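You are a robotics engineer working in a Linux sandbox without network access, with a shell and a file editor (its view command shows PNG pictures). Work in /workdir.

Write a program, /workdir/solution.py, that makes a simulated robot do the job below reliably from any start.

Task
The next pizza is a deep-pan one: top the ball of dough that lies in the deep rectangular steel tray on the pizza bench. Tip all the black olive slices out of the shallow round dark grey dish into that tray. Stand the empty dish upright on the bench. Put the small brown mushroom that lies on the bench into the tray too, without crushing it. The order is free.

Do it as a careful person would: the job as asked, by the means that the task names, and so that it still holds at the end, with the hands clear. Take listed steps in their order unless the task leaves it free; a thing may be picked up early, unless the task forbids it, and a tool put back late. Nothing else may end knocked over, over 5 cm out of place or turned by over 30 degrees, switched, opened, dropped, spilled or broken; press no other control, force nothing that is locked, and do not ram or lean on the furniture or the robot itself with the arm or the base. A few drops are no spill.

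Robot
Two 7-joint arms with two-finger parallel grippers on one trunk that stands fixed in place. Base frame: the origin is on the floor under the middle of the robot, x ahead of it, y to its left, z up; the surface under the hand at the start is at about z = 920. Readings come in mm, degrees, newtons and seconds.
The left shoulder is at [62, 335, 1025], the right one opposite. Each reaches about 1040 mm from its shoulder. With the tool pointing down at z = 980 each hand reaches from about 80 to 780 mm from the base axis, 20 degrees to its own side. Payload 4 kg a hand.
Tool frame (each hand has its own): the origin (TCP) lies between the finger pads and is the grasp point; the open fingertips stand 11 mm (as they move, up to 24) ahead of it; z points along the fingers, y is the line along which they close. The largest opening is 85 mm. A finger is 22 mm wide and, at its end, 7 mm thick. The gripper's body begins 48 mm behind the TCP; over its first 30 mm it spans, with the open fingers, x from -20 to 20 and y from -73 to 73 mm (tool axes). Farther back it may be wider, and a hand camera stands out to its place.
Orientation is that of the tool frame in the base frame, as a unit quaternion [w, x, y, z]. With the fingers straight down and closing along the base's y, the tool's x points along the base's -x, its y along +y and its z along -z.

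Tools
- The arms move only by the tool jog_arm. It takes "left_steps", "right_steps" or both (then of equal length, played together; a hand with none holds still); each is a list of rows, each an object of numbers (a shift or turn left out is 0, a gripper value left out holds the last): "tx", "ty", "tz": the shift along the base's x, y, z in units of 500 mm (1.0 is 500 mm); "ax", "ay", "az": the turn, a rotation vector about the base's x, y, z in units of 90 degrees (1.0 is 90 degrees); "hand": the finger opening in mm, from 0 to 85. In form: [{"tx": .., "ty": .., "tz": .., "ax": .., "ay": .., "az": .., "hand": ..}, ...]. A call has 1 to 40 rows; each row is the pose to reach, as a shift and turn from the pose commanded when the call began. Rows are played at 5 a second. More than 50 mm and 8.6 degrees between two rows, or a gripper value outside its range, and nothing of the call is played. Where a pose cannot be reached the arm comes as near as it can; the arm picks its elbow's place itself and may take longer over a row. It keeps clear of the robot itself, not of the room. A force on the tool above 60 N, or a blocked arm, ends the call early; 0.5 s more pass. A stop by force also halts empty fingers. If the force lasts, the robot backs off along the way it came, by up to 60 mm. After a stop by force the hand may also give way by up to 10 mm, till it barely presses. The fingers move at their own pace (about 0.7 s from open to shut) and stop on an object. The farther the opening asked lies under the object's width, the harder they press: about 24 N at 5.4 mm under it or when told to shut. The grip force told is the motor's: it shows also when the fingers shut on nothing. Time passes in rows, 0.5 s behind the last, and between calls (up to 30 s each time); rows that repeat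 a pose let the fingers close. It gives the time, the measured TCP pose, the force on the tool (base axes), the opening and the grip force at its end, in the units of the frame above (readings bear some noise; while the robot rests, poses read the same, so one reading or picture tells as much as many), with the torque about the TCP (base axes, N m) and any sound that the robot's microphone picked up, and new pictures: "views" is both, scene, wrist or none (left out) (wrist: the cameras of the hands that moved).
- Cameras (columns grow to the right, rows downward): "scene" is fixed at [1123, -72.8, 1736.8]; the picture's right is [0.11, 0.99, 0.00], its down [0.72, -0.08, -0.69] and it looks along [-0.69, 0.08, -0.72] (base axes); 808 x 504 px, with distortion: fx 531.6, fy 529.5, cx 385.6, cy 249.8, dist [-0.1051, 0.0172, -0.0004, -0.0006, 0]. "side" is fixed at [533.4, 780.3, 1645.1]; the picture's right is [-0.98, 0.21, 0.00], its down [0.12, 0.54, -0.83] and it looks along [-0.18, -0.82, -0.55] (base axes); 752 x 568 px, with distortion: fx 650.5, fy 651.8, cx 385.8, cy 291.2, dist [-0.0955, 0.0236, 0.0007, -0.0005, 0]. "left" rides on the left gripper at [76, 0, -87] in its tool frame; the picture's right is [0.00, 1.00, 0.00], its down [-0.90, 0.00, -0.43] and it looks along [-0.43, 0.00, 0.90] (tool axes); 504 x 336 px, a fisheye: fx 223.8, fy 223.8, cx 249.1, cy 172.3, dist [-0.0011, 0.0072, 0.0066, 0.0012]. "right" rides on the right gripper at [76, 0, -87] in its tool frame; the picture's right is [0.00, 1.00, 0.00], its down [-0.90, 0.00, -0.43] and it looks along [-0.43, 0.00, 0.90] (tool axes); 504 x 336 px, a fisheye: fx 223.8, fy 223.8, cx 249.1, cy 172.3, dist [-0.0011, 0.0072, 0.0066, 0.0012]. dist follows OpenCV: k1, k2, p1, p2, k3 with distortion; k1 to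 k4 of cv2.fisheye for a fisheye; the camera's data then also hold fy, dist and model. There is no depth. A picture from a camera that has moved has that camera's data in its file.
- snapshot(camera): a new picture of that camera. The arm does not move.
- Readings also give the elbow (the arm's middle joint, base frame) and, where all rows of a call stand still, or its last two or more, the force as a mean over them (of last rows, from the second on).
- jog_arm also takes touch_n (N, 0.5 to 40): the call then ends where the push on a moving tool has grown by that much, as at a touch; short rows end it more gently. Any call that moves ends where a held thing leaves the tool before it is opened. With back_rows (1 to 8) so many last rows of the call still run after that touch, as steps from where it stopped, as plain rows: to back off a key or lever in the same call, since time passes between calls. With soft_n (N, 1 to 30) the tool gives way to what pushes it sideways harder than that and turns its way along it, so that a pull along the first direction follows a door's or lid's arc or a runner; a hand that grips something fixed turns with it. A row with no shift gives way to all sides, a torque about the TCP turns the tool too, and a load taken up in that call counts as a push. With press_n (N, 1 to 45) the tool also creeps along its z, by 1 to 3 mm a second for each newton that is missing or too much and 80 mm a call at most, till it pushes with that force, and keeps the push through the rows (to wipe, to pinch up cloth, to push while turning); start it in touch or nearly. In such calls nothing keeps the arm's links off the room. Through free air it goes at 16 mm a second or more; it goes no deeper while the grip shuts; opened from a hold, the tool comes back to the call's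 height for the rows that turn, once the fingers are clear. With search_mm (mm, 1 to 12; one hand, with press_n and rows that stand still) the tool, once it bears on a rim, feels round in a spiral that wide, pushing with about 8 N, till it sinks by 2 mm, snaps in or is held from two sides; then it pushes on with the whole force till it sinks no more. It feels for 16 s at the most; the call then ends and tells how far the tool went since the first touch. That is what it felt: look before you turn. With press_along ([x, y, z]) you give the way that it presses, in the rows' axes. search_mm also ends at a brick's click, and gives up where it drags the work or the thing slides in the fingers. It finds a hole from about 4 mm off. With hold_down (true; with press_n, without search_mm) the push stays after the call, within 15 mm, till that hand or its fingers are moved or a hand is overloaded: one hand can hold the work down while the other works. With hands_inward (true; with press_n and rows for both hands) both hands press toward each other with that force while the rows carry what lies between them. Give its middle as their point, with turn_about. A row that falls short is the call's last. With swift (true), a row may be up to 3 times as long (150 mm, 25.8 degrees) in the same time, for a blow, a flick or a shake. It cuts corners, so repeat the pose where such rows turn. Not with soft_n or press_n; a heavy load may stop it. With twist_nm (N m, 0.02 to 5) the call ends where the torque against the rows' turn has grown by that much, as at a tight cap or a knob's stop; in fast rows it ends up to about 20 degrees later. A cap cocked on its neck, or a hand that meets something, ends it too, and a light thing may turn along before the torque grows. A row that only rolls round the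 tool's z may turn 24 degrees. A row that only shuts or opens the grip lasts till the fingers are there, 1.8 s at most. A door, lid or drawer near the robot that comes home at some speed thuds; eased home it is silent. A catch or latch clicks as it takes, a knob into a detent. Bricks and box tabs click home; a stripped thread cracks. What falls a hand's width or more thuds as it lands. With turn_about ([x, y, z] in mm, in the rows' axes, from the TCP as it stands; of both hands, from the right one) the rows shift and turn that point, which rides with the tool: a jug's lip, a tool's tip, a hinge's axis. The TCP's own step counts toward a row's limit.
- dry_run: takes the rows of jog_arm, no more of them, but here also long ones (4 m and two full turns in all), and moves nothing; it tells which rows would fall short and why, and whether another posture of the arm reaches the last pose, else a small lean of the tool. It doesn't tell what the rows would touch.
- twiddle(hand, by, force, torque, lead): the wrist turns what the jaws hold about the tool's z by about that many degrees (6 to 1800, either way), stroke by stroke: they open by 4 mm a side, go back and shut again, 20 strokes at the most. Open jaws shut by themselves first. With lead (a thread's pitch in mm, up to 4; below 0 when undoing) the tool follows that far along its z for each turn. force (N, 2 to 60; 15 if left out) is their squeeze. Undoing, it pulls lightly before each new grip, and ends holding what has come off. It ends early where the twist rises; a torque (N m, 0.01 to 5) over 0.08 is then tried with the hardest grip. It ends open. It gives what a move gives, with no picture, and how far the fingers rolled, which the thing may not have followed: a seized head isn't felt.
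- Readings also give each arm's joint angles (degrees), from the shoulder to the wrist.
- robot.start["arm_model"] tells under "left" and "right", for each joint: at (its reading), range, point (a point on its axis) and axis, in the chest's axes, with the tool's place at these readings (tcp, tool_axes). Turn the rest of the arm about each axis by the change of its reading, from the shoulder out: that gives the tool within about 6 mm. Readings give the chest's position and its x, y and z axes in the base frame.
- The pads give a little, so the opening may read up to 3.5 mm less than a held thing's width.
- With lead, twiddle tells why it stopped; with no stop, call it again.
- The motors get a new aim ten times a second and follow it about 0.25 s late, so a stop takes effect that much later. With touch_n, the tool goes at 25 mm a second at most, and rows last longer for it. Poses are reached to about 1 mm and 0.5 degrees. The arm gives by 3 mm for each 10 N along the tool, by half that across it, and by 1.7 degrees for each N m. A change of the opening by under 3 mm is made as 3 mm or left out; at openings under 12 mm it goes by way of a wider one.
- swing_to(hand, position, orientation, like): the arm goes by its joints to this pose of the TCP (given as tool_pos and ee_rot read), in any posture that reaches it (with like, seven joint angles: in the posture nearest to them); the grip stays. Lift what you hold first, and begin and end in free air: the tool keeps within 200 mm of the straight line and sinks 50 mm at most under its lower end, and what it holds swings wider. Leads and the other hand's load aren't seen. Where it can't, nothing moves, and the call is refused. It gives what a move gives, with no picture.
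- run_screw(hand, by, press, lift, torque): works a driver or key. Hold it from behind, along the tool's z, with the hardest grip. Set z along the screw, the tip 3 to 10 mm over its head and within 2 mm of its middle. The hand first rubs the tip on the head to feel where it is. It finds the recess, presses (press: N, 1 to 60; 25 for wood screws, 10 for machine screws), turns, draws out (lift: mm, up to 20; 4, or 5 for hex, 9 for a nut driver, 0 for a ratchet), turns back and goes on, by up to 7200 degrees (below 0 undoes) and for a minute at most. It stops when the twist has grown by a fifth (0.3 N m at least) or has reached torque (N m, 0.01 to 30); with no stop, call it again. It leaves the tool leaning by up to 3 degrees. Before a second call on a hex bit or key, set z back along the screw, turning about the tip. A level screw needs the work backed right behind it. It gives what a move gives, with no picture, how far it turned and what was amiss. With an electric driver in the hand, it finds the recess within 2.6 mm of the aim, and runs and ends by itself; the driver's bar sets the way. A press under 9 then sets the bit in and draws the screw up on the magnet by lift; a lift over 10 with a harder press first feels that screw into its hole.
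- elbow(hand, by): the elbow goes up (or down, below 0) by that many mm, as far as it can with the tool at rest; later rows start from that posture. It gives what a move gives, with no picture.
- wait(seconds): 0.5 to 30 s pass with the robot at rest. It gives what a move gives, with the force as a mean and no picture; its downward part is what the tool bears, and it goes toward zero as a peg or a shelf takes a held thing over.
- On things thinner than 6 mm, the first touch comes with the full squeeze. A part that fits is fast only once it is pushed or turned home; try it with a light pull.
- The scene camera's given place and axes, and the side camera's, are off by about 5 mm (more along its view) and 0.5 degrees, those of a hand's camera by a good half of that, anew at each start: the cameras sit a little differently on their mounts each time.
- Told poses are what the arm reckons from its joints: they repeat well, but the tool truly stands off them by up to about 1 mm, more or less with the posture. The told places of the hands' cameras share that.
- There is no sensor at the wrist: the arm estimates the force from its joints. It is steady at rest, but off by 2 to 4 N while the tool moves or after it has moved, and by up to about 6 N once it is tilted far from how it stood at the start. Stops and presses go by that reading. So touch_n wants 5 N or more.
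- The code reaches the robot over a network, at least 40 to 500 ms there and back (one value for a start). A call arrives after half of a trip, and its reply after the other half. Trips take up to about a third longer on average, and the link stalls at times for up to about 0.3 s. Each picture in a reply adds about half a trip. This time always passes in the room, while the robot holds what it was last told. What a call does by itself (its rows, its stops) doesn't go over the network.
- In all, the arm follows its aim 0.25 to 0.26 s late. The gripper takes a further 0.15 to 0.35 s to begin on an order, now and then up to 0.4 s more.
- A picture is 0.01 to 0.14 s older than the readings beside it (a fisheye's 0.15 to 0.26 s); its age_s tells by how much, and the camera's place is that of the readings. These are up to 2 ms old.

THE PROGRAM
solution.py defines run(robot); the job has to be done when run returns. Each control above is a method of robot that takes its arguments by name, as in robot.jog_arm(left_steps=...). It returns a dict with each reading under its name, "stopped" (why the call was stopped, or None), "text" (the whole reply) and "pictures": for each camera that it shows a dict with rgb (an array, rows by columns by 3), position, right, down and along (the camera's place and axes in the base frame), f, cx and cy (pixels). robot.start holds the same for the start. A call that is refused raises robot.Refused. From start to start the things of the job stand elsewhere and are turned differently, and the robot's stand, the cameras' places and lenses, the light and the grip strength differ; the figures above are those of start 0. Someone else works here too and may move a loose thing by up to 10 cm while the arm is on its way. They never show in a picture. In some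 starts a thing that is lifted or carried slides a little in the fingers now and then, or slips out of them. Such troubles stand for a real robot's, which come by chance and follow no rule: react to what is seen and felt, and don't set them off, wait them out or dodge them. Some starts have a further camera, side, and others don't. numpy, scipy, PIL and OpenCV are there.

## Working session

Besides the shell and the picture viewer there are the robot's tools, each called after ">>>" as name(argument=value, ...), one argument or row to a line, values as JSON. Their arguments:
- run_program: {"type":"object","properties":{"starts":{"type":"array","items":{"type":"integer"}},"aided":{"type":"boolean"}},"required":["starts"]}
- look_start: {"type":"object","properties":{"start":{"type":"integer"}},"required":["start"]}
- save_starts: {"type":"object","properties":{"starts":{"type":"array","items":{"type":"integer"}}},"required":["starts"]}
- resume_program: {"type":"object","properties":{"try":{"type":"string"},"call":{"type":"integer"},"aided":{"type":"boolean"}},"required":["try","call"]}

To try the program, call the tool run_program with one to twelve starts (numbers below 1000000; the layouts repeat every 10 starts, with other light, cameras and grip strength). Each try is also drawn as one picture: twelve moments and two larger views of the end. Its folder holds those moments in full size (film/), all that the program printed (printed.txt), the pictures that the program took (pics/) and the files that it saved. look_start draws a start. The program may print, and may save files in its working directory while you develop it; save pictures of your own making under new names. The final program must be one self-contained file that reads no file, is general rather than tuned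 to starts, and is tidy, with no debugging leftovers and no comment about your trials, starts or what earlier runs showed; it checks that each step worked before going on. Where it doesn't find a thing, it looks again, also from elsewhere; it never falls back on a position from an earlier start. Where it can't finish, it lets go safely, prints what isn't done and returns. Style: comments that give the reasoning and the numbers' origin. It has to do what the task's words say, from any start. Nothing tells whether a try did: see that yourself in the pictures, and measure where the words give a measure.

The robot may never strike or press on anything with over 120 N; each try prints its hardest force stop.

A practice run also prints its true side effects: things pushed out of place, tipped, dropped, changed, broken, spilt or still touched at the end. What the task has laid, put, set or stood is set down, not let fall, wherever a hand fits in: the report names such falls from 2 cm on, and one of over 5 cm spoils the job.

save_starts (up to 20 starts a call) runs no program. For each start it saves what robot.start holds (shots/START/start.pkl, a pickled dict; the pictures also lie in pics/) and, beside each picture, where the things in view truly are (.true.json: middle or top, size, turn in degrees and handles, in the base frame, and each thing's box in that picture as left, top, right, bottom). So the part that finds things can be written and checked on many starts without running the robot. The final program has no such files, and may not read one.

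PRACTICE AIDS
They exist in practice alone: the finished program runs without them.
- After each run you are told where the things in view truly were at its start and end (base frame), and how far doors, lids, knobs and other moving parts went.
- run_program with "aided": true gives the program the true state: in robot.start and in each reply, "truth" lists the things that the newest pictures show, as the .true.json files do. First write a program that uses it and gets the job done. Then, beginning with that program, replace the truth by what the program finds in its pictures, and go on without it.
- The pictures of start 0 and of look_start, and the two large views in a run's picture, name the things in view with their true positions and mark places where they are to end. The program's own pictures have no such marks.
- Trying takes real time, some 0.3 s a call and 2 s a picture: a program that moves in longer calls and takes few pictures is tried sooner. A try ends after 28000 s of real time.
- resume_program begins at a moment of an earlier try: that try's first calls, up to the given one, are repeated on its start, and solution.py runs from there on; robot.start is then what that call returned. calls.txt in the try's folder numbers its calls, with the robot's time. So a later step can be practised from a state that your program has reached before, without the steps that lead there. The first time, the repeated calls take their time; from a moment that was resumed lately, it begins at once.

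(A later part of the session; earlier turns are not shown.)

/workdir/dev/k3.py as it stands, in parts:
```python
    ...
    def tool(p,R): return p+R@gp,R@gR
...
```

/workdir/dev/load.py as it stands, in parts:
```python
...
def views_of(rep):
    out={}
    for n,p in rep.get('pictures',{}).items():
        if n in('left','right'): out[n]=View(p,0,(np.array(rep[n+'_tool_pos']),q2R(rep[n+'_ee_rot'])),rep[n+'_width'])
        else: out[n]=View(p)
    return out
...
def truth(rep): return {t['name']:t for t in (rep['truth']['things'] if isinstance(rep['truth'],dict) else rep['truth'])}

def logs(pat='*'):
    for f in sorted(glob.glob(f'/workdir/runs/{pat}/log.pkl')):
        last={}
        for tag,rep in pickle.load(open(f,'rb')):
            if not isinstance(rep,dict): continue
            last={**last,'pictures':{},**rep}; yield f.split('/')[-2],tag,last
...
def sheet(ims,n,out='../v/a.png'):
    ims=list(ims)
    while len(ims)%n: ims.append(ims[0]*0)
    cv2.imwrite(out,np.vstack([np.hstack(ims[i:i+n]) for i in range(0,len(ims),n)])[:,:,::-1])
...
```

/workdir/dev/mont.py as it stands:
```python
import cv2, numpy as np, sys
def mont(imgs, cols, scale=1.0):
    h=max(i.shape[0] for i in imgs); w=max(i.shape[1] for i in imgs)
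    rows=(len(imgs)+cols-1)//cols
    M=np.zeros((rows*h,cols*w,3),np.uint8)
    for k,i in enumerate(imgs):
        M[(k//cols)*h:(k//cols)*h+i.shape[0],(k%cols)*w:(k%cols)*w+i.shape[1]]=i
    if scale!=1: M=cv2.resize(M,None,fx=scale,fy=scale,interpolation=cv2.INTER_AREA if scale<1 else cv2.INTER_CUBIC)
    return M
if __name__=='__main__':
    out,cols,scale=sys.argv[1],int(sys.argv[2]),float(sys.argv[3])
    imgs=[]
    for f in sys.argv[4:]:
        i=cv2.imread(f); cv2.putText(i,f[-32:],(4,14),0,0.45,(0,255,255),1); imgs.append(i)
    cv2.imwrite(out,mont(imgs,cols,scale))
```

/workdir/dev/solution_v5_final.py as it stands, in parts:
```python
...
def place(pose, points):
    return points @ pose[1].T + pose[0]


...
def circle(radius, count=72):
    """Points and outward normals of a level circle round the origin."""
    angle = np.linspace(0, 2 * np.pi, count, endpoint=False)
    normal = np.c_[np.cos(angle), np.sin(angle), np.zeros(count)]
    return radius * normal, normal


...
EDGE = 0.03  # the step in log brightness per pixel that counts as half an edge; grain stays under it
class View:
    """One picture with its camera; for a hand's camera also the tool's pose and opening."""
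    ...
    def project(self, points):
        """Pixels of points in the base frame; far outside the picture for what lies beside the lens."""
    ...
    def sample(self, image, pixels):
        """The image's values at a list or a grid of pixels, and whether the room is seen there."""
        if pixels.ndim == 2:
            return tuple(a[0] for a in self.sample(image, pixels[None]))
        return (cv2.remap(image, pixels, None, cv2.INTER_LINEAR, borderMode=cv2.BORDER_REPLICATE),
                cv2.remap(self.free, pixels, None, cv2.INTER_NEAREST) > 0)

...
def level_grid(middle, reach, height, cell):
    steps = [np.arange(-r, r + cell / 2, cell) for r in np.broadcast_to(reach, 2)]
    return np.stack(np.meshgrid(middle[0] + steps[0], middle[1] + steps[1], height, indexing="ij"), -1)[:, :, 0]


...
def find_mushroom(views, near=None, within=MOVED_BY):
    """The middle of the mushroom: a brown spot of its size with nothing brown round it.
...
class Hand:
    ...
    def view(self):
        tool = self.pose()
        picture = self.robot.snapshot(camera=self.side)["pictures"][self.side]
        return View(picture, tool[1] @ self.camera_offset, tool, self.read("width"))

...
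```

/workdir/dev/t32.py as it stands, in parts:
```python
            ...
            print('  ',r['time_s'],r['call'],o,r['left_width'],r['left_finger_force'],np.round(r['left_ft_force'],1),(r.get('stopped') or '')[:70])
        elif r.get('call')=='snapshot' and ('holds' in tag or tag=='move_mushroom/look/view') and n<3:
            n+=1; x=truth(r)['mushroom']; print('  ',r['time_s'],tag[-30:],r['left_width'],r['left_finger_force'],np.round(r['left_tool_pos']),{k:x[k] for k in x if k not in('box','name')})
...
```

```bash
cd /workdir; sed -n 215,415p solution.py; sed -n 716,750p solution.py
```

```text
            r2 = x * x + y * y
            scale = np.polyval([k[4], k[1], k[0], 1], r2)
            u = x * scale + 2 * k[2] * x * y + k[3] * (r2 + 2 * x * x)
            v = y * scale + 2 * k[3] * x * y + k[2] * (r2 + 2 * y * y)
        return np.stack([camera["cx"] + camera["f"] * u,
                         camera["cy"] + camera.get("fy", camera["f"]) * v], axis=-1).astype(np.float32)

    def sample(self, image, pixels):
        """The image's values at a list or a grid of pixels, and whether the room is seen there."""
        if pixels.ndim == 2:
            return tuple(a[0] for a in self.sample(image, pixels[None]))
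        return (cv2.remap(image, pixels, None, cv2.INTER_LINEAR, borderMode=cv2.BORDER_REPLICATE),
                cv2.remap(self.free, pixels, None, cv2.INTER_NEAREST) > 0)

    def error(self, point):
        """How far off this camera may put a point: the task's figures for its mount, plus a pixel."""
        mount, slant = (3.0, 0.005) if self.tool is not None else (7.0, 0.009)
        return mount + np.linalg.norm(point - self.position) * (slant + 1 / self.camera["f"])


def level_grid(middle, reach, height, cell):
    steps = [np.arange(-r, r + cell / 2, cell) for r in np.broadcast_to(reach, 2)]
    return np.stack(np.meshgrid(middle[0] + steps[0], middle[1] + steps[1], height, indexing="ij"), -1)[:, :, 0]


def cell_of(grid):
    return np.linalg.norm(grid[1, 0] - grid[0, 0])


def outline_match(view, grid, outline, yaws):
    """For each yaw and cell: the share of an outline laid there that falls on edges running along it.

    Edges count by their direction alone, since steel is now lighter and now darker than what is
    behind it. A direction is kept as a complex number of twice its angle, which drops its sign."""
    cell = cell_of(grid)
    pixels = view.project(grid)
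    slope, seen = view.sample(view.slope, pixels)
    by_x, by_y = ((slope * step).sum(axis=2) for step in np.gradient(pixels, axis=(0, 1)))
    strength = (slope ** 2).sum(axis=2)
    field = seen * strength / (strength + EDGE ** 2) * np.exp(2j * np.arctan2(by_y, by_x))
    shape = [fft.next_fast_len(n) for n in field.shape]
    spectrum = fft.fft2(ndimage.gaussian_filter(field, 0.7).astype(np.complex64), shape)
    for yaw in yaws:
        points, normals = (a @ turn(Z, yaw).T for a in outline)
        stencil = np.zeros(shape, np.complex64)
        np.add.at(stencil, tuple(np.rint(points[:, :2] / cell).astype(int).T), (normals @ [1, 1j, 0]) ** 2)
        yield fft.ifft2(spectrum * fft.fft2(stencil).conj()).real[:len(field), :field.shape[1]] / len(points)


def ring_mean(values, seen, grid, inner, outer):
    """Round each cell, the mean of what is seen between two radii; it fades where little is seen."""
    cell = cell_of(grid)
    steps = cell * np.arange(-int(outer / cell), int(outer / cell) + 1)
    radius = np.hypot(*np.meshgrid(steps, steps))
    ring = ((inner <= radius) & (radius <= outer)).astype(np.float32)
    total, share = (cv2.filter2D(a.astype(np.float32), -1, ring / ring.sum(), borderType=cv2.BORDER_CONSTANT)
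                    for a in (values * seen, seen))
    return total / np.maximum(share, 0.6)


# ---------------------------------------------------------------- finding the things

def agree(views, grid, scores, least):
    """Where the cameras together see a thing: (x, y, index of its variant), or None.

    scores holds for each view an array over variants and cells. Each view's peaks are widened by
    its error before they are summed; those that score `least` there are then averaged, the
    exact cameras counting most. What only looks alike lies at another height, and falls apart."""
    cell = cell_of(grid)
    plays = [int(1.5 * view.error(grid.mean(axis=(0, 1))) / cell) + 1 for view in views]
    total = sum(ndimage.maximum_filter(np.maximum(score, 0) ** 2, (1, 2 * play + 1, 2 * play + 1))
                for score, play in zip(scores, plays))
    variant, i, j = np.unravel_index(total.argmax(), total.shape)
    places, weights = [], []
    for view, score, play in zip(views, scores, plays):
        window = np.s_[max(i - 2 * play, 0):i + 2 * play + 1, max(j - 2 * play, 0):j + 2 * play + 1]
        peak = score[variant][window]
        if peak.max() >= least:
            places.append(grid[window][peak >= 0.97 * peak.max()].mean(axis=0))
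            weights.append((peak.max() / view.error(places[-1])) ** 2)
    return np.r_[np.average(places, axis=0, weights=weights)[:2], variant] if places else None


def search_grid(near, size, height, cell, within=MOVED_BY):
    """Round a thing's last place as far as it may have been moved, or else all that the arms reach."""
    if near is None:
        return level_grid((500, 0), np.add((350, 600), size), height, 1.5 * cell)
    return level_grid(near, within + size, height, cell)


def find_tray(views, near=None):
    """The tray's (x, y, yaw), by the two edges of its flange, which lie 2 mm under its rounded top."""
    grid = search_grid(near, TRAY_HALF[0] + 15, TRAY_Z - 2, 2.5)
    yaws = np.arange(0, 180, 2.5) if near is None else near[2] + np.arange(-35, 36, 2.5)
    scores = [np.array(list(outline_match(view, grid, flange(), yaws))) for view in views]
    found = agree(views, grid, scores, 0.35)
    return None if found is None else np.r_[found[:2], yaws[int(found[2])]]


def find_dish(views, near=None):
    """The middle of the upright dish, by its rim. Among other bowls it is the one that is dark inside."""
    grid = search_grid(near, DISH_RADIUS, RIM_Z, 1.5)
    scores = []
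    for view in views:
        score = next(outline_match(view, grid, circle(DISH_RADIUS, 180), [0]))
        if near is None:
            # Olives are half as bright as the lit room (-0.7 in the logarithm), cheese as bright as it.
            inside = ring_mean(*view.sample(view.grey, view.project(grid - 20 * Z)), grid, 0, 45)
            score = score * np.clip(inside / -0.45, 0, 1)
        scores.append(score[None])
    found = agree(views, grid, scores, 0.5)
    return None if found is None else found[:2]


def brown(view):
    """0 to 1 for the mushroom's hue. Its cap's warmth is 0.45, its pale underside's 0.15; olives and
    sauce have less green than it, oil and crust more."""
    warmth = (np.clip(view.warmth / 0.15, 0, 1) + np.clip(view.warmth / 0.4, 0, 1)) / 2
    return warmth * np.clip(2 - np.abs(view.green - 0.08 * view.warmth) / 0.025, 0, 1)


def blob_match(view, values, grid, radius):
    """For each cell: by how much a disc there stands out against the ring round it."""
    values, seen = view.sample(values, view.project(grid))
    return (ring_mean(values, seen, grid, 0, radius) - ring_mean(values, seen, grid, radius + 2, radius + 16))[None]


def find_mushroom(views, near=None, within=MOVED_BY):
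    """The middle of the mushroom: a brown spot of its size with nothing brown round it.

    In full view its top scores over 0.7, its pale underside about 0.45. The end of a wooden handle
    can come near that, so a weaker spot is believed only close to where the mushroom was."""
    grid = search_grid(near, CAP_RADIUS, BENCH_Z + CAP_LEVEL, 1.5, within)
    scores = [blob_match(view, brown(view), grid, CAP_RADIUS) for view in views]
    found = agree(views, grid, scores, 0.68 if near is None else 0.4)
    return None if found is None else found[:2]


def upside_down(view, mushroom):
    """Whether a close picture shows the mushroom's underside, as it may after a fall."""
    grid = search_grid(mushroom, CAP_RADIUS, BENCH_Z + CAP_LEVEL, 1.5, 25)
    return blob_match(view, brown(view), grid, CAP_RADIUS).max() < 0.56


def mushroom_in_hand(view):
    """How far ahead of the TCP the mushroom sits in the fingers; None if it isn't there.

    The camera looks at the fingers from the side, so what lies farther out shows nearer to it."""
    grid = level_grid((0, 0), 70, 0, 1.5)
    score = blob_match(view, brown(view), place(view.tool, grid), CAP_RADIUS)[0]
    x, y, _ = grid[score >= score.max() - 0.02].mean(axis=0)
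    depth = x * CAMERA[2] / (x - CAMERA[0])
    return depth if score.max() > 0.35 and abs(y) < 12 and abs(depth) < 30 else None


def find_dough(views, tray):
    """The middle of the dough in the tray's frame: it is brighter and yellower than the steel round it."""
    grid = level_grid(tray, TRAY_HALF[0], BENCH_Z + DOUGH_HEIGHT / 2, 3)
    fits = (np.abs(place(inverse(tray_pose(tray)), grid)[..., :2]) < TRAY_HALF - TRAY_FLANGE - DOUGH_RADIUS).all(2)
    scores = [fits * blob_match(view, 3 * view.warmth + 8 * view.green + 0.3 * view.grey, grid, DOUGH_RADIUS)
              for view in views]
    found = agree(views, grid, scores, 0.2)
    return None if found is None else place(inverse(tray_pose(tray)), np.r_[found[:2], 0])[:2]


def fit_rim(view, dish, ways, spans):
    """Move the dish's pose so that its rim lies best on the edges of a close picture; None if it won't.

    Poses are in the frame of the camera's own tool. Each of `ways` is a shift and a turn about the TCP
    in degrees; it is tried up to its span either way, in steps of 2, then of 0.5. Each pixel of the
    rim counts alike, so the near side, where the fingers are, counts most."""
    rim = place(dish, circle(DISH_RADIUS, 100)[0])
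    best = np.zeros(6)
    for spans, step in ((spans, 2), ([2] * len(spans), 0.5)):
        tries = best + np.array(list(itertools.product(*(np.arange(-s, s + 0.1, step) for s in spans)))) @ ways
        turns = Rotation.from_rotvec(tries[:, 3:], degrees=True).as_matrix()
        pixels = view.project(place(view.tool, rim @ turns.transpose(0, 2, 1) + tries[:, None, :3]))
        along = np.roll(pixels, 1, axis=1) - np.roll(pixels, -1, axis=1)
        length = np.linalg.norm(along, axis=2) + 1e-6
        slope, seen = view.sample(view.slope, pixels)
        strength, drift = (slope ** 2).sum(axis=2), ((slope * along).sum(axis=2) / length) ** 2
        on_edge = (strength - 2 * drift) / (strength + EDGE ** 2)
        score = (on_edge * seen * length).sum(axis=1) / ((seen * length).sum(axis=1) + 50)
        best = tries[score.argmax()]
    if score.max() < 0.5:  # the rim scores about 0.8, chance up to 0.4
        return None
    return compose((best[:3], turns[score.argmax()]), dish)


def dish_up_close(view, near):
    """The middle of the dish on the bench, if it still stands about at `near`.

    A camera's place is least sure along its view, so that error is fitted too and then taken out."""
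    ways = np.array([X, Y, view.axes[2]]) @ view.tool[1]
    dish = fit_rim(view, compose(inverse(view.tool), standing(near)), np.c_[ways, 0 * ways], (14, 14, 18))
    if dish is None:
        return None
    middle = compose(view.tool, dish)[0]
    return (middle - view.axes[2] * (middle[2] - RIM_Z) / view.axes[2, 2])[:2]


    def views(self):
        """New pictures from the fixed cameras and from the hands that are over the bench."""
        return ([View(self.robot.snapshot(camera=name)["pictures"][name], offset)
                 for name, offset in self.fixed.items()] + [hand.view() for hand in self.hands if not hand.parked])

    def outlooks(self):
        """The present pictures, and then more, with an empty hand over other parts of the bench."""
        yield self.views()
        for (x, y), hand in itertools.product(((430, 200), (560, 300), (360, 420)), self.hands):
            if not hand.still_holds:
                hand.swing(hand.downward((x, y * hand.sign, 1180), 30))
                yield self.views()
                hand.park()

    def search(self, name):
        """Find a thing again: first round its last place, then anywhere, then from elsewhere."""
        for views in self.outlooks():
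            for near in [self.at[name], None] if name in self.at else [None]:
                found = FINDERS[name](views, near)
                if found is not None:
                    self.at[name] = found
                    return views
        raise Trouble(f"the {name} can't be found")

    def survey(self):
        """Find tray and dough, and line the fixed cameras up with the more exact ones on the hands."""
        views = self.search("tray")
        for name, view in zip(self.fixed, views):
            alone = find_tray([view], self.at["tray"])
            if alone is not None and apart(alone, self.at["tray"]) < 30:
                self.fixed[name][:2] = (self.at["tray"] - alone)[:2]
        for name in ("dish", "mushroom"):
            found = FINDERS[name](views)
            if found is not None:
                self.at[name] = found
```

```bash
cd /workdir/dev; cat > t54.py <<'E'
from load import *
ims=[]
for pat in ['043_start34','044_start21','044_start23','044_start28','042_start55','048_start75','048_start76','042_start59']:
    got=[]
    for d,tag,rep in logs(pat):
        if rep.get('call')=='snapshot' and (tag=='move_mushroom/look/view' or tag.endswith('slid/holds/view')):
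            p=list(rep['pictures'].values())[0]
            im=p['rgb'][110:310,150:350].copy()
            cv2.putText(im,f"{d[-11:]} {rep['time_s']:.0f}",(3,12),0,0.4,(255,255,0),1); got.append(im)
    ims+=got[:3]+[got[-1]]
sheet(ims,8)
E
python3 t54.py
```

```text
(no output)
```

View /workdir/v/a.png

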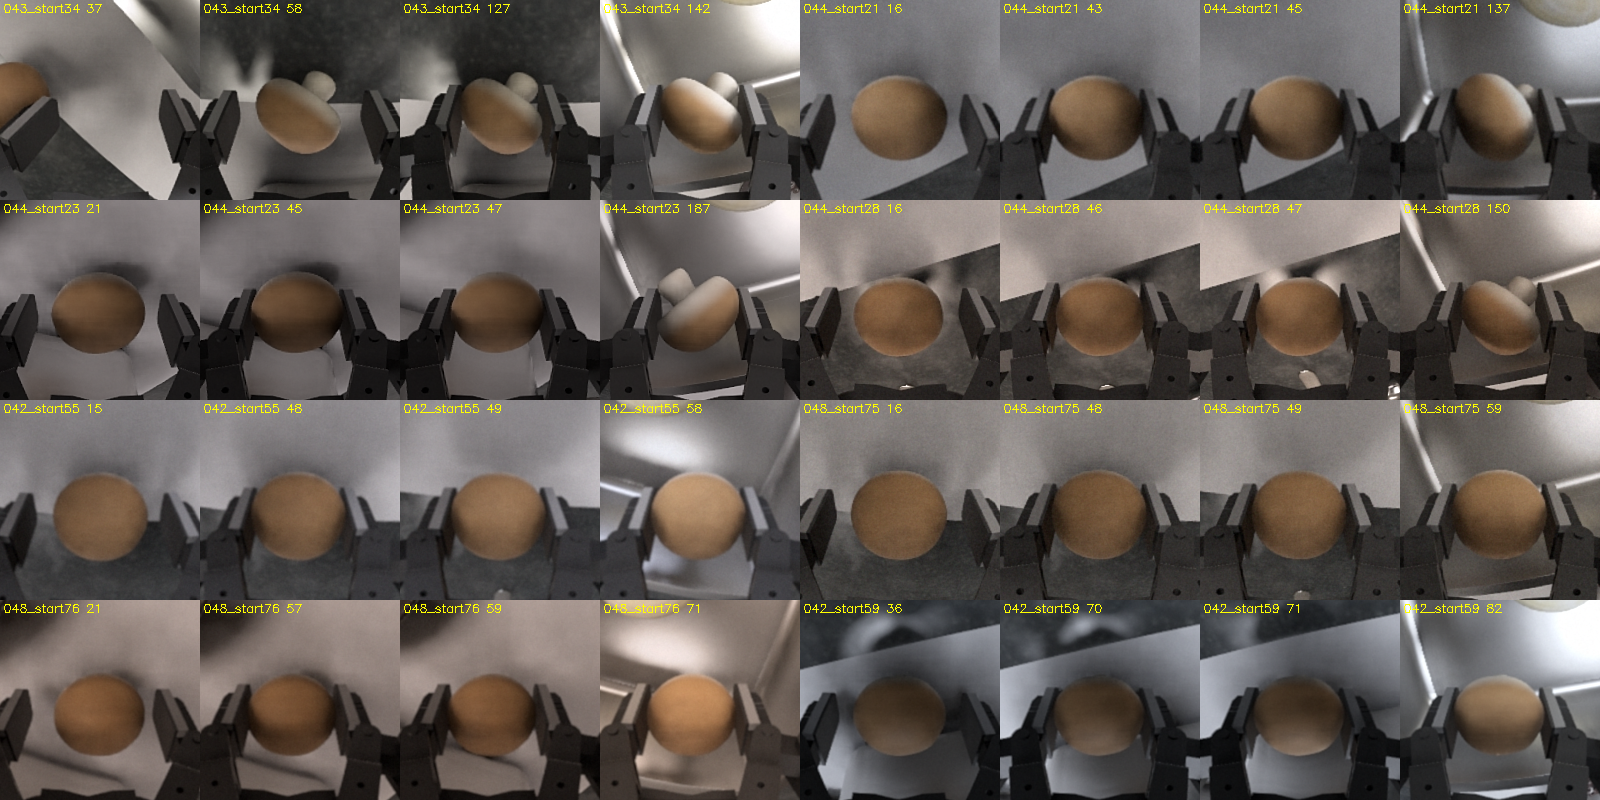

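```bash
cd /workdir/dev; cat > t55.py <<'E'
from load import *
# pad faces rectified into the plane x=11 of the tool
import pickle
items=[]
for pat in ['03[0-9]_*','04[0-8]_*']:
    cur={}
    for d,tag,rep in logs(pat):
        c=cur.setdefault(d,{'d':d})
        if tag=='start':
            c['start']={k:v for k,v in rep.items() if k!='pictures'}; c['start']['pictures']={k:v for k,v in rep['pictures'].items() if k in('left','right')}
            if 'truth' in rep and truth(rep).get('mushroom'): c['t']=np.array(truth(rep)['mushroom']['centre'])
        if tag=='move_mushroom/view' and 'close' not in c: c['close']=rep
        if tag=='move_mushroom/close_in/look/view' and 'far' not in c: c['far']=rep
        if tag=='move_mushroom/close_in/look/view' and 'close' not in c: c['last']=rep
        if tag=='move_mushroom/look/view' and 'at' not in c: c['at']=rep
    items+=[c for c in cur.values() if 'last' in c and 'start' in c]
print(len(items))
pickle.dump(items,open('items.pkl','wb'))
ims=[]
for c in items[-16:]:
    v=list(views_of(c['far']).values())[0]
    g=level_grid((0,0),(65,35),0,0.25); pts=np.stack([11+0*g[...,0],g[...,0],g[...,1]],-1)
    im=cv2.remap(v.camera['rgb'],v.project(place(v.tool,pts)),None,cv2.INTER_CUBIC).transpose(1,0,2)[::-1].copy()
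    im=np.clip(255*(im/255.)**0.6,0,255).astype(np.uint8).copy()
    cv2.putText(im,c['d'],(5,15),0,0.5,(255,255,0),1)
    for y in(-43,-36,36,43): cv2.line(im,(int((y+65)*4),0),(int((y+65)*4),30),(255,0,0),1)
    for z in (0,10,20): cv2.line(im,(240,int((35-z)*4)),(280,int((35-z)*4)),(255,0,0),1)
    ims.append(im)
sheet(ims[:12],3)
E
python3 t55.py
```

```text
86
```

View /workdir/v/a.png

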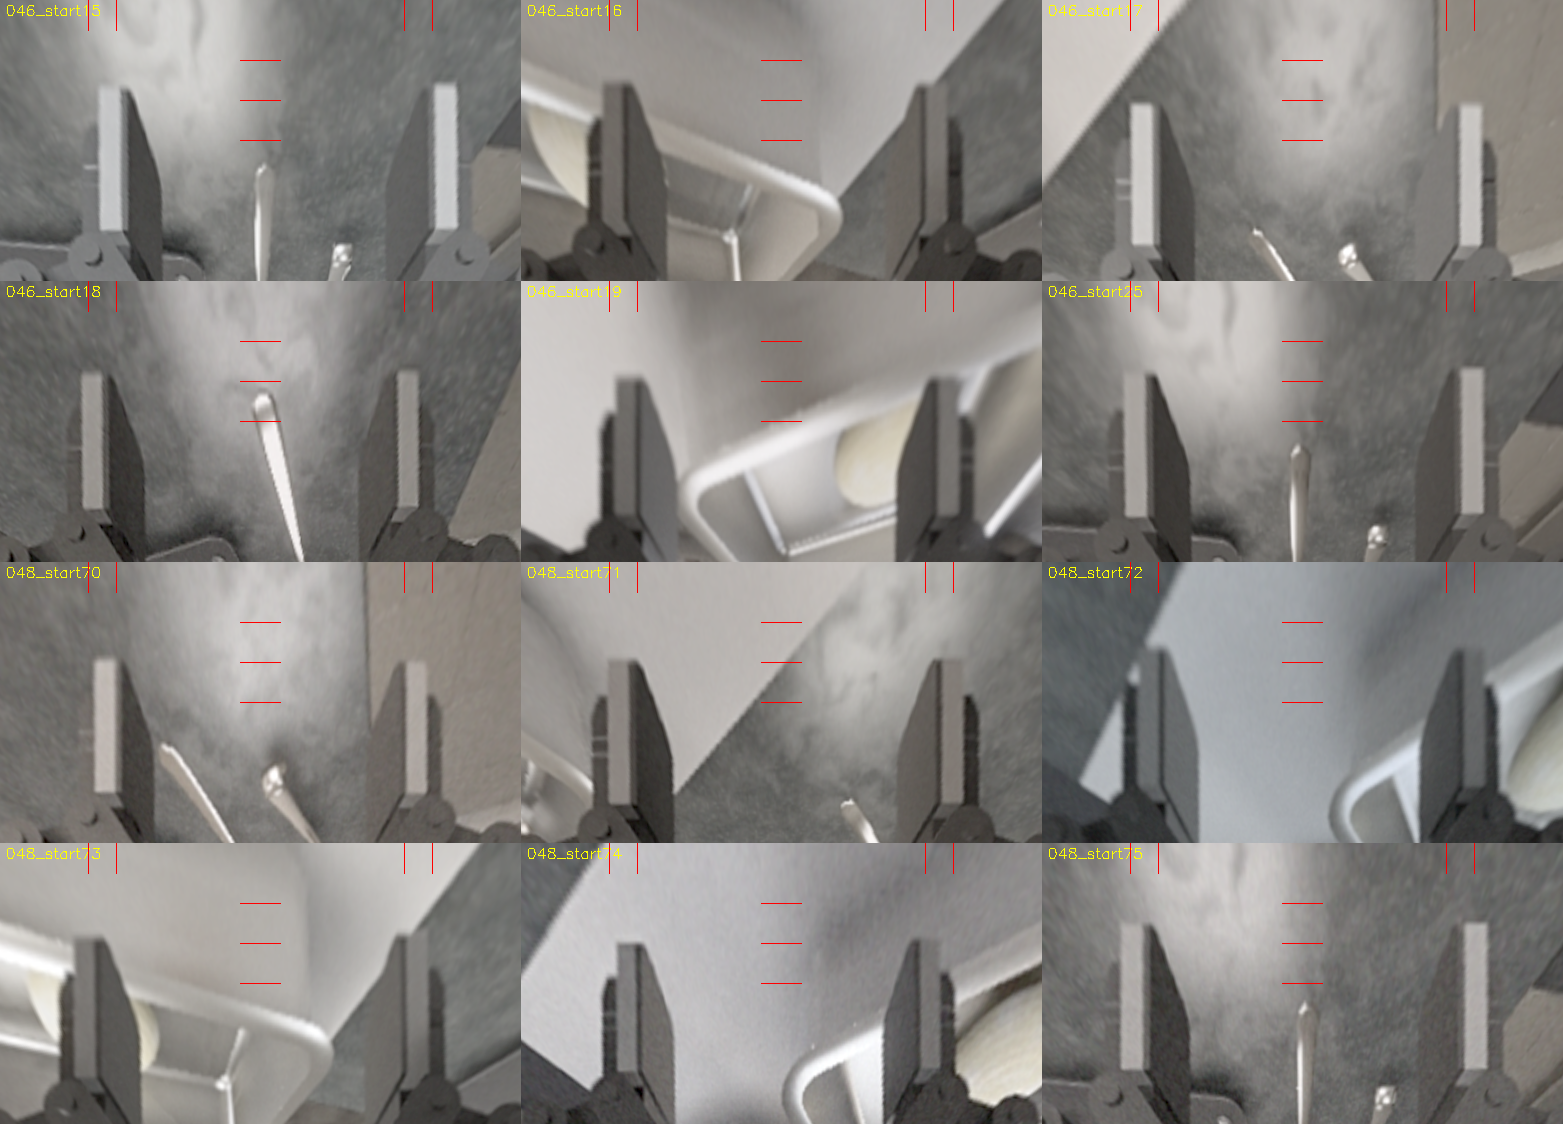

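```bash
cd /workdir/dev; cat > t56.py <<'E'
from load import *
items=pickle.load(open('items.pkl','rb'))
seen=set(); 
def pad_edges(opening, tipc=0., inner=1.5):
    half=opening/2; tip=24-13*(opening/85)**2+tipc; root=tip-36
    c=[((11,half+inner,root),(11,half+inner,tip)),((11,half+7,root),(11,half+7,tip)),((11,half+inner,tip),(11,half+7,tip)),((11,half+inner,root),(11,half+7,root)),
       ((11,half,tip),(-11,half,tip)),((-11,half,tip),(-11,half,root+10))]
    P=[];T=[]
    for a,b in c:
        a,b=np.array(a,float),np.array(b,float); n=12
        P.append(np.linspace(a,b,n+2)[1:-1]); T.append(np.tile((b-a)/np.linalg.norm(b-a),(n,1)))
    P,T=np.vstack(P),np.vstack(T)
    return np.vstack([P,P*[1,-1,1]]),np.vstack([T,T*[1,-1,1]])
def fit(view,opening,**k):
    P,T=pad_edges(opening,**k)
    best=np.zeros(3)
    for span,step in((8,1),(1,0.25)):
        tries=best+np.array(list(itertools.product(np.arange(-span,span+.01,step),repeat=3)))
        pts=P+tries[:,None]
        px=view.project(place(view.tool,pts)); al=view.project(place(view.tool,P+T))-view.project(place(view.tool,P)); al/=np.linalg.norm(al,axis=-1,keepdims=True)
        slope,_=view.sample(view.slope,px)
        st=(slope**2).sum(2); dr=(slope*al).sum(2)**2
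        sc=((st-2*dr)/(st+(2*EDGE)**2)).mean(1)
        best=tries[sc.argmax()]
    return best,sc.max()
if __name__=='__main__':
    R=[]
    for c in items:
        if 't' not in c: continue
        n=int(c['d'].split('start')[1])
        if n in seen or c['d'][:3] in('044','043'): continue
        seen.add(n)
        side=list(c['last']['pictures'])[0]
        v=views_of(c['last'])[side]; vf=views_of(c['far'])[side]; vs=views_of(c['start'])[side]
        o,s=fit(v,c['last'][side+'_width']); of,sf=fit(vf,c['far'][side+'_width']); os_,ss=fit(vs,c['start'][side+'_width'])
        def err(off):
            w=View(v.camera,v.tool[1]@off,v.tool,c['last'][side+'_width'])
            m=find_mushroom([w],c['t'][:2],40)
            return (v.tool[1].T@np.r_[c['t'][:2]-m,0])[:2] if m is not None else np.full(2,np.nan)
        e0,e1,e2=err(np.zeros(3)),err(-o),err(-os_)
        R.append(np.r_[e0,e1,e2,o,os_])
        print(c['d'],o,round(s,2),of,round(sf,2),os_,round(ss,2),np.round(e0,1),np.round(e1,1),np.round(e2,1))
    R=np.array(R); print(np.round(np.nanmean(R,0),2),np.round(np.nanstd(R,0),2),sep='\n')
E
time python3 t56.py
```

```text
030_start30 [-2.5   0.25  4.  ] 0.75 [-2.5   0.25  3.25] 0.72 [-2.25  0.5   2.5 ] 0.59 [-1.9  0.1] [-1.9  0.1] [-2.7  0.4]
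030_start31 [ 0.25 -0.75 -4.25] 0.74 [ 0. -1. -4.] 0.65 [ 0.5 -0.5 -5. ] 0.57 [0.2 1.1] [-2.1  0.5] [-2.1  0.5]
030_start32 [-1.5  1.5  4. ] 0.67 [-0.75  1.25  3.  ] 0.75 [-1.5  2.   2.5] 0.56 [-3.2 -0.7] [-2.3  0.9] [-3.7  1.6]
030_start33 [ 1.   2.5 -3. ] 0.71 [ 1.25  3.   -3.25] 0.52 [ 1.5  3.  -4.5] 0.56 [-2.2 -1.9] [-3.1  0.4] [-3.3  0.7]
030_start34 [-0.5  1.   0.5] 0.69 [-0.75  1.    0.  ] 0.78 [-0.5  -0.75 -0.5 ] 0.57 [-1.2 -0.8] [-1.   0.2] [-2.2 -1.4]
030_start35 [-4.25 -1.    1.  ] 0.71 [-3.75 -1.25  0.5 ] 0.63 [-4.   -0.5  -0.75] 0.53 [0.9 0.7] [-2.4 -0.7] [-3.5  0.2]
030_start36 [-0.75  0.25 -3.25] 0.76 [-0.75 -0.25 -2.5 ] 0.64 [-0.75 -0.25 -4.5 ] 0.58 [1.8 0.7] [-1.7  1. ] [-2.3  0.6]
030_start37 [ 2.5 -1.  -4. ] 0.74 [ 2.75 -0.75 -4.  ] 0.72 [ 3.   -1.75 -5.5 ] 0.57 [-1.3  3.1] [-1.6  1.7] [-1.6  1.2]
030_start38 [-3.25 -1.    2.25] 0.79 [-3.   -0.75  2.75] 0.75 [-2.5  -0.25  0.  ] 0.54 [-0.2  1.1] [-2.1  0.1] [-2.8  0.4]
030_start39 [ 2.75  0.5  -8.25] 0.67 [ 3.25  0.25 -8.5 ] 0.75 [ 0.75 -2.25 -6.  ] 0.4 [-0.6 -0.2] [-2.4 -0.1] [-3.1 -2.8]
032_start10 [ 1.5  -0.75 -3.75] 0.73 [ 1.5  -1.25 -3.25] 0.71 [ 0.25 -1.   -4.25] 0.5 [-1.6  1.4] [-2.4  0.3] [-3.7  0.4]
032_start12 [ 2.5  0.5 -1.5] 0.65 [ 1.75  0.   -2.  ] 0.71 [ 1.75 -0.75 -2.75] 0.39 [-4.4 -0.3] [-2.9 -0.2] [-3.7 -1.2]
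032_start20 [-0.75 -2.75  5.25] 0.69 [ 0.   -2.75  5.75] 0.73 [ 0.   -3.25  3.5 ] 0.56 [-4.9  3. ] [-2.3  0.3] [-2.8 -0.6]
032_start5 [-2.5   1.25 -1.25] 0.69 [-2.25  1.25 -1.  ] 0.65 [-3.   -0.25 -3.  ] 0.56 [ 1.3 -0.6] [-1.8  0.6] [-3.2 -1.1]
033_start40 [ 1.5  -1.75 -0.5 ] 0.73 [ 1.5  -1.75 -0.5 ] 0.68 [ 0.25 -2.25 -1.  ] 0.52 [-3.1  2.3] [-2.   0.4] [-3.3 -0.3]
033_start41 [0.5  0.25 2.75] 0.82 [0.5 0.  3. ] 0.76 [0.75 0.25 1.  ] 0.56 [-5.  -0.2] [-2.9  0. ] [-3.4  0.1]
033_start42 [-1.75 -4.   -1.  ] 0.65 [-2.  -3.5 -1.5] 0.76 [ 0.   -3.75 -2.5 ] 0.5 [1.3 4. ] [-1.  -0.3] [ 0.1 -0.2]
033_start43 [-0.25  0.25 -2.5 ] 0.75 [-0.25 -0.5  -2.25] 0.55 [ 0.  -0.5 -4. ] 0.54 [-0.6  0.3] [-3.   0.7] [-3.5 -0.2]
033_start44 [-1.5  2.   4. ] 0.71 [-0.75  2.    4.  ] 0.8 [-1.75  2.25  2.25] 0.63 [-2.7 -1.4] [-2.3  0.1] [-3.3  0.7]
033_start45 [-0.75 -2.5  -7.5 ] 0.39 [-2.   -3.   -6.75] 0.4 [-1.5 -4.5 -9. ] 0.36 [4.1 1.3] [-1.1 -1.4] [-3.2 -3.1]
033_start46 [ 0.75 -0.5   1.5 ] 0.7 [ 0.5  -0.25  1.25] 0.59 [ 1.  -1.5  1. ] 0.54 [-4.8  0.1] [-3.3 -0.7] [-3.6 -1.4]
033_start47 [ 4.5   2.   -8.75] 0.69 [ 4.5   2.   -8.75] 0.7 [ 3.5  1.5 -9. ] 0.51 [-0.7 -1.9] [-1.7  0.6] [-2.4 -0.2]
033_start48 [ 2.75 -0.25 -3.  ] 0.76 [ 3.25  0.   -4.25] 0.73 [ 3.25 -0.75 -4.  ] 0.53 [-3.5 -0.3] [-2.3 -0.5] [-2.5 -1.3]
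033_start49 [-2.75  0.75  1.75] 0.64 [-3.25  1.25  1.  ] 0.69 [-4.   0.5  2. ] 0.46 [-1.4 -0.6] [-3.9  0.1] [-5.2 -0.2]
042_start50 [0.75 1.5  2.25] 0.76 [1.25 1.5  2.  ] 0.73 [1.5  0.75 0.5 ] 0.63 [-4.3 -1.5] [-2.4  0.3] [-2.8 -0.6]
042_start51 [ 1.5   1.75 -3.75] 0.84 [ 0.5   1.75 -3.25] 0.8 [ 2.    1.   -4.75] 0.56 [-1.3 -1.2] [-2.2  0.8] [-2.5  0. ]
042_start52 [0.25 1.25 0.25] 0.69 [0.25 1.25 0.25] 0.78 [ 1.75  1.75 -2.25] 0.46 [-2.4 -2.4] [-1.7 -1.1] [-1.7 -0.5]
042_start53 [-4.5  -0.25  3.5 ] 0.71 [-4.25  0.5   1.5 ] 0.53 [-3.25  0.5   2.  ] 0.49 [-0.1  0.2] [-2.7 -0.5] [-2.7  0.7]
042_start54 [ 0.5  -1.5  -3.25] 0.66 [ 0.25 -1.75 -2.25] 0.72 [ 0.75 -1.   -3.5 ] 0.6 [-0.7  1.7] [-2.7  0.3] [-2.5  0.7]
042_start55 [-0.5  -1.   -2.25] 0.62 [ 0.25 -1.25 -3.  ] 0.64 [-0.25 -0.75 -3.5 ] 0.5 [0.1 1. ] [-2.  0.] [-2.   0.4]
042_start56 [-0.5  -2.75 -2.  ] 0.67 [-0.25 -2.5  -3.  ] 0.58 [-1.   -2.75 -4.75] 0.53 [-0.3  2.9] [-2.3  0.3] [-4.4  0.2]
042_start57 [-2.75 -1.    1.5 ] 0.69 [-3.  -1.   1.5] 0.67 [-2.25 -2.    1.25] 0.55 [-0.3  1.3] [-2.3  0.4] [-2.2 -0.4]
042_start58 [-4.25  3.75 -0.75] 0.75 [-4.25  3.5  -0.5 ] 0.73 [-4.5   3.   -1.25] 0.55 [ 2.2 -3.6] [-2.4 -0. ] [-3.  -0.8]
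042_start59 [-1.75  0.25  1.  ] 0.66 [-2.    0.25  1.  ] 0.74 [-2.25  0.25 -0.5 ] 0.61 [-1.3 -0.4] [-2.4 -0. ] [-4.2  0.1]
045_start21 [ 0.25 -0.75 -4.  ] 0.69 [ 0.  -0.5 -3.5] 0.63 [ 1.   -1.25 -5.  ] 0.57 [-0.1  1.4] [-2.3  0.3] [-2.5  0. ]
045_start22 [-4.25 -1.25 -6.25] 0.69 [-4.   -1.25 -6.25] 0.75 [-2.75 -1.25 -8.5 ] 0.6 [5.7 1.3] [-2.  -0.1] [-1.7 -0.3]
045_start23 [-2.5  -0.75  0.25] 0.78 [-3.  -0.5  0. ] 0.61 [-2.25 -0.75 -1.  ] 0.57 [-0.8  0.5] [-3.4  0.1] [-4.1  0.2]
045_start24 [-1.75 -3.    2.5 ] 0.63 [-2.   -3.25  2.75] 0.75 [-0.5  -3.    0.75] 0.57 [-1.   3.3] [-1.   0.3] [-1.   0.3]
045_start25 [ 1.5   0.5  -3.75] 0.71 [ 2.5   0.25 -4.  ] 0.71 [ 2.75  1.25 -6.25] 0.59 [-1.6 -0. ] [-2.  0.] [-2.5  0.7]
045_start26 [-2.75 -1.5   1.5 ] 0.74 [-3.   -1.25  1.25] 0.59 [-2.75 -1.25  0.5 ] 0.5 [-1.1  1.2] [-2.4 -0.3] [-3.7  0.2]
045_start29 [ 4.25  1.5  -2.75] 0.72 [ 4.    1.25 -2.75] 0.69 [ 2.5   0.75 -3.5 ] 0.51 [-4.9 -1.3] [-2.5 -0. ] [-4.5 -0.6]
046_start11 [-2.25  0.    0.25] 0.81 [-1.75  0.    0.  ] 0.77 [-1.5  -0.25 -1.25] 0.51 [0.2 1.1] [-1.9  1.2] [-2.1  0.5]
046_start13 [-4.  -0.5  4.5] 0.78 [-3.75 -0.75  4.  ] 0.59 [-3.   -0.5   2.25] 0.55 [1.  0.8] [-0.7  0.1] [-1.3  0. ]
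046_start14 [-2.75 -0.5   7.75] 0.73 [-3.   -0.25  7.5 ] 0.78 [-2.    0.    6.25] 0.66 [-3.8 -0.8] [-2.2 -1.4] [-2.4 -0.7]
046_start15 [ 2.    4.   -2.75] 0.69 [ 2.  4. -3.] 0.68 [ 3.5   4.75 -6.  ] 0.53 [-2.1 -3.9] [-2.  0.] [-2.5  0.7]
046_start16 [-0.75 -1.25  1.25] 0.7 [ 0.   -1.75 -0.5 ] 0.52 [-0.75 -1.75  0.5 ] 0.55 [-3.2  0.8] [-3.4 -0.2] [-3.8 -1. ]
046_start17 [ 1.25  1.5  -5.75] 0.61 [ 1.  1. -6.] 0.7 [-0.25  0.75 -6.25] 0.62 [ 0.6 -0.9] [-1.8  0.9] [-3.8  0.3]
046_start18 [-2.   -2.5   1.75] 0.77 [-2.   -2.75  1.75] 0.76 [-2.25 -2.    0.25] 0.59 [-0.9  3.7] [-1.5  0.9] [-2.9  1.7]
046_start19 [ 0.5   1.   -0.75] 0.65 [ 0.    1.25 -2.5 ] 0.73 [ 1.    0.5  -3.75] 0.57 [-2.7 -1.3] [-3.  -0.2] [-4.2 -1.1]
048_start70 [-2.75  0.    1.  ] 0.76 [-2.75  0.    1.  ] 0.71 [-2.5  0.5 -2. ] 0.54 [ 0.  -0.6] [-2.1 -0.5] [-4.1  0. ]
048_start71 [ 2.    1.   -5.25] 0.84 [ 1.5  1.  -5.5] 0.77 [ 2.25  0.   -6.  ] 0.54 [-2.2 -0.5] [-2.9  0.7] [-3.2 -0.4]
048_start72 [ 0.5   2.   -0.75] 0.59 [ 0.25  2.25 -0.75] 0.62 [ 1.5   2.25 -1.25] 0.45 [-2.  -1.7] [-2.3  0.4] [-1.   0.4]
048_start73 [ 1.25 -2.25 -3.75] 0.73 [ 1.75 -2.25 -4.25] 0.55 [ 2.   -2.25 -5.5 ] 0.53 [-1.1  2. ] [-2.2 -0. ] [-2.2 -0. ]
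048_start74 [-4.   -0.75  4.25] 0.66 [-4.5  -0.75  3.75] 0.74 [-2.75 -0.25  1.75] 0.58 [-1.7 -0.2] [-3.  -0.4] [-3.  -0.4]
048_start75 [ 2.75  0.5  -4.25] 0.67 [ 3.5   0.25 -4.  ] 0.69 [ 4.75  0.5  -5.75] 0.53 [-2.  0.] [-2.  0.] [-0.5  0.2]
048_start76 [-0.25 -4.25  0.5 ] 0.76 [-0.25 -4.25  1.  ] 0.67 [ 0.5  -4.   -0.25] 0.54 [-4.3  4.7] [-4.4  0.2] [-4.   0.4]
048_start77 [ 6.   -3.75 -6.5 ] 0.64 [ 5.75 -3.5  -6.25] 0.63 [ 5.75 -3.75 -6.75] 0.59 [-4.2  3.8] [-2.2  0.2] [-2.4 -0.1]
048_start78 [-0.75  3.    2.75] 0.79 [-1.   2.5  2.5] 0.76 [-1.    1.75  1.75] 0.56 [-2.7 -2.6] [-1.6  0.6] [-2.3 -0.6]
048_start79 [ 5.  -0.5 -9. ] 0.6 [ 3.75  0.25 -9.  ] 0.65 [ 1.75 -2.   -7.75] 0.39 [-6.9  1.1] [-4.8  0.5] [-7.4 -0.6]
[-1.42  0.34 -2.31  0.14 -2.92 -0.13 -0.29 -0.17 -0.95 -0.13 -0.43 -2.22]
[2.23 1.8  0.75 0.57 1.17 0.85 2.45 1.77 3.7  2.28 1.82 3.44]
real	0m30.015s
user	0m27.875s
sys	0m3.019s
```

```bash
cd /workdir/dev; cat > t57.py <<'E'
from t56 import *
ims=[]
for c in [c for c in items if c['d'] in('048_start79','033_start45','030_start39','048_start72','048_start70','048_start77')]:
  for key in ('start','far'):
    side=list(c['last']['pictures'])[0]
    v=views_of(c[key])[side]; w=c[key][side+'_width']
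    o,s=fit(v,w)
    P,T=pad_edges(w); px=v.project(place(v.tool,P+o))
    im=np.clip(255*(v.camera['rgb']/255.)**0.6,0,255).astype(np.uint8)[150:310,120:380]; im=cv2.resize(im,None,fx=2,fy=2,interpolation=cv2.INTER_CUBIC)
    for p in px: cv2.circle(im,(int((p[0]-120+.5)*2),int((p[1]-150+.5)*2)),0,(255,0,0),-1)
    cv2.putText(im,f"{c['d']} {key} {s:.2f}",(5,15),0,0.5,(255,255,0),1); ims.append(im)
sheet(ims,3)
E
python3 t57.py
```

```text
(no output)
```

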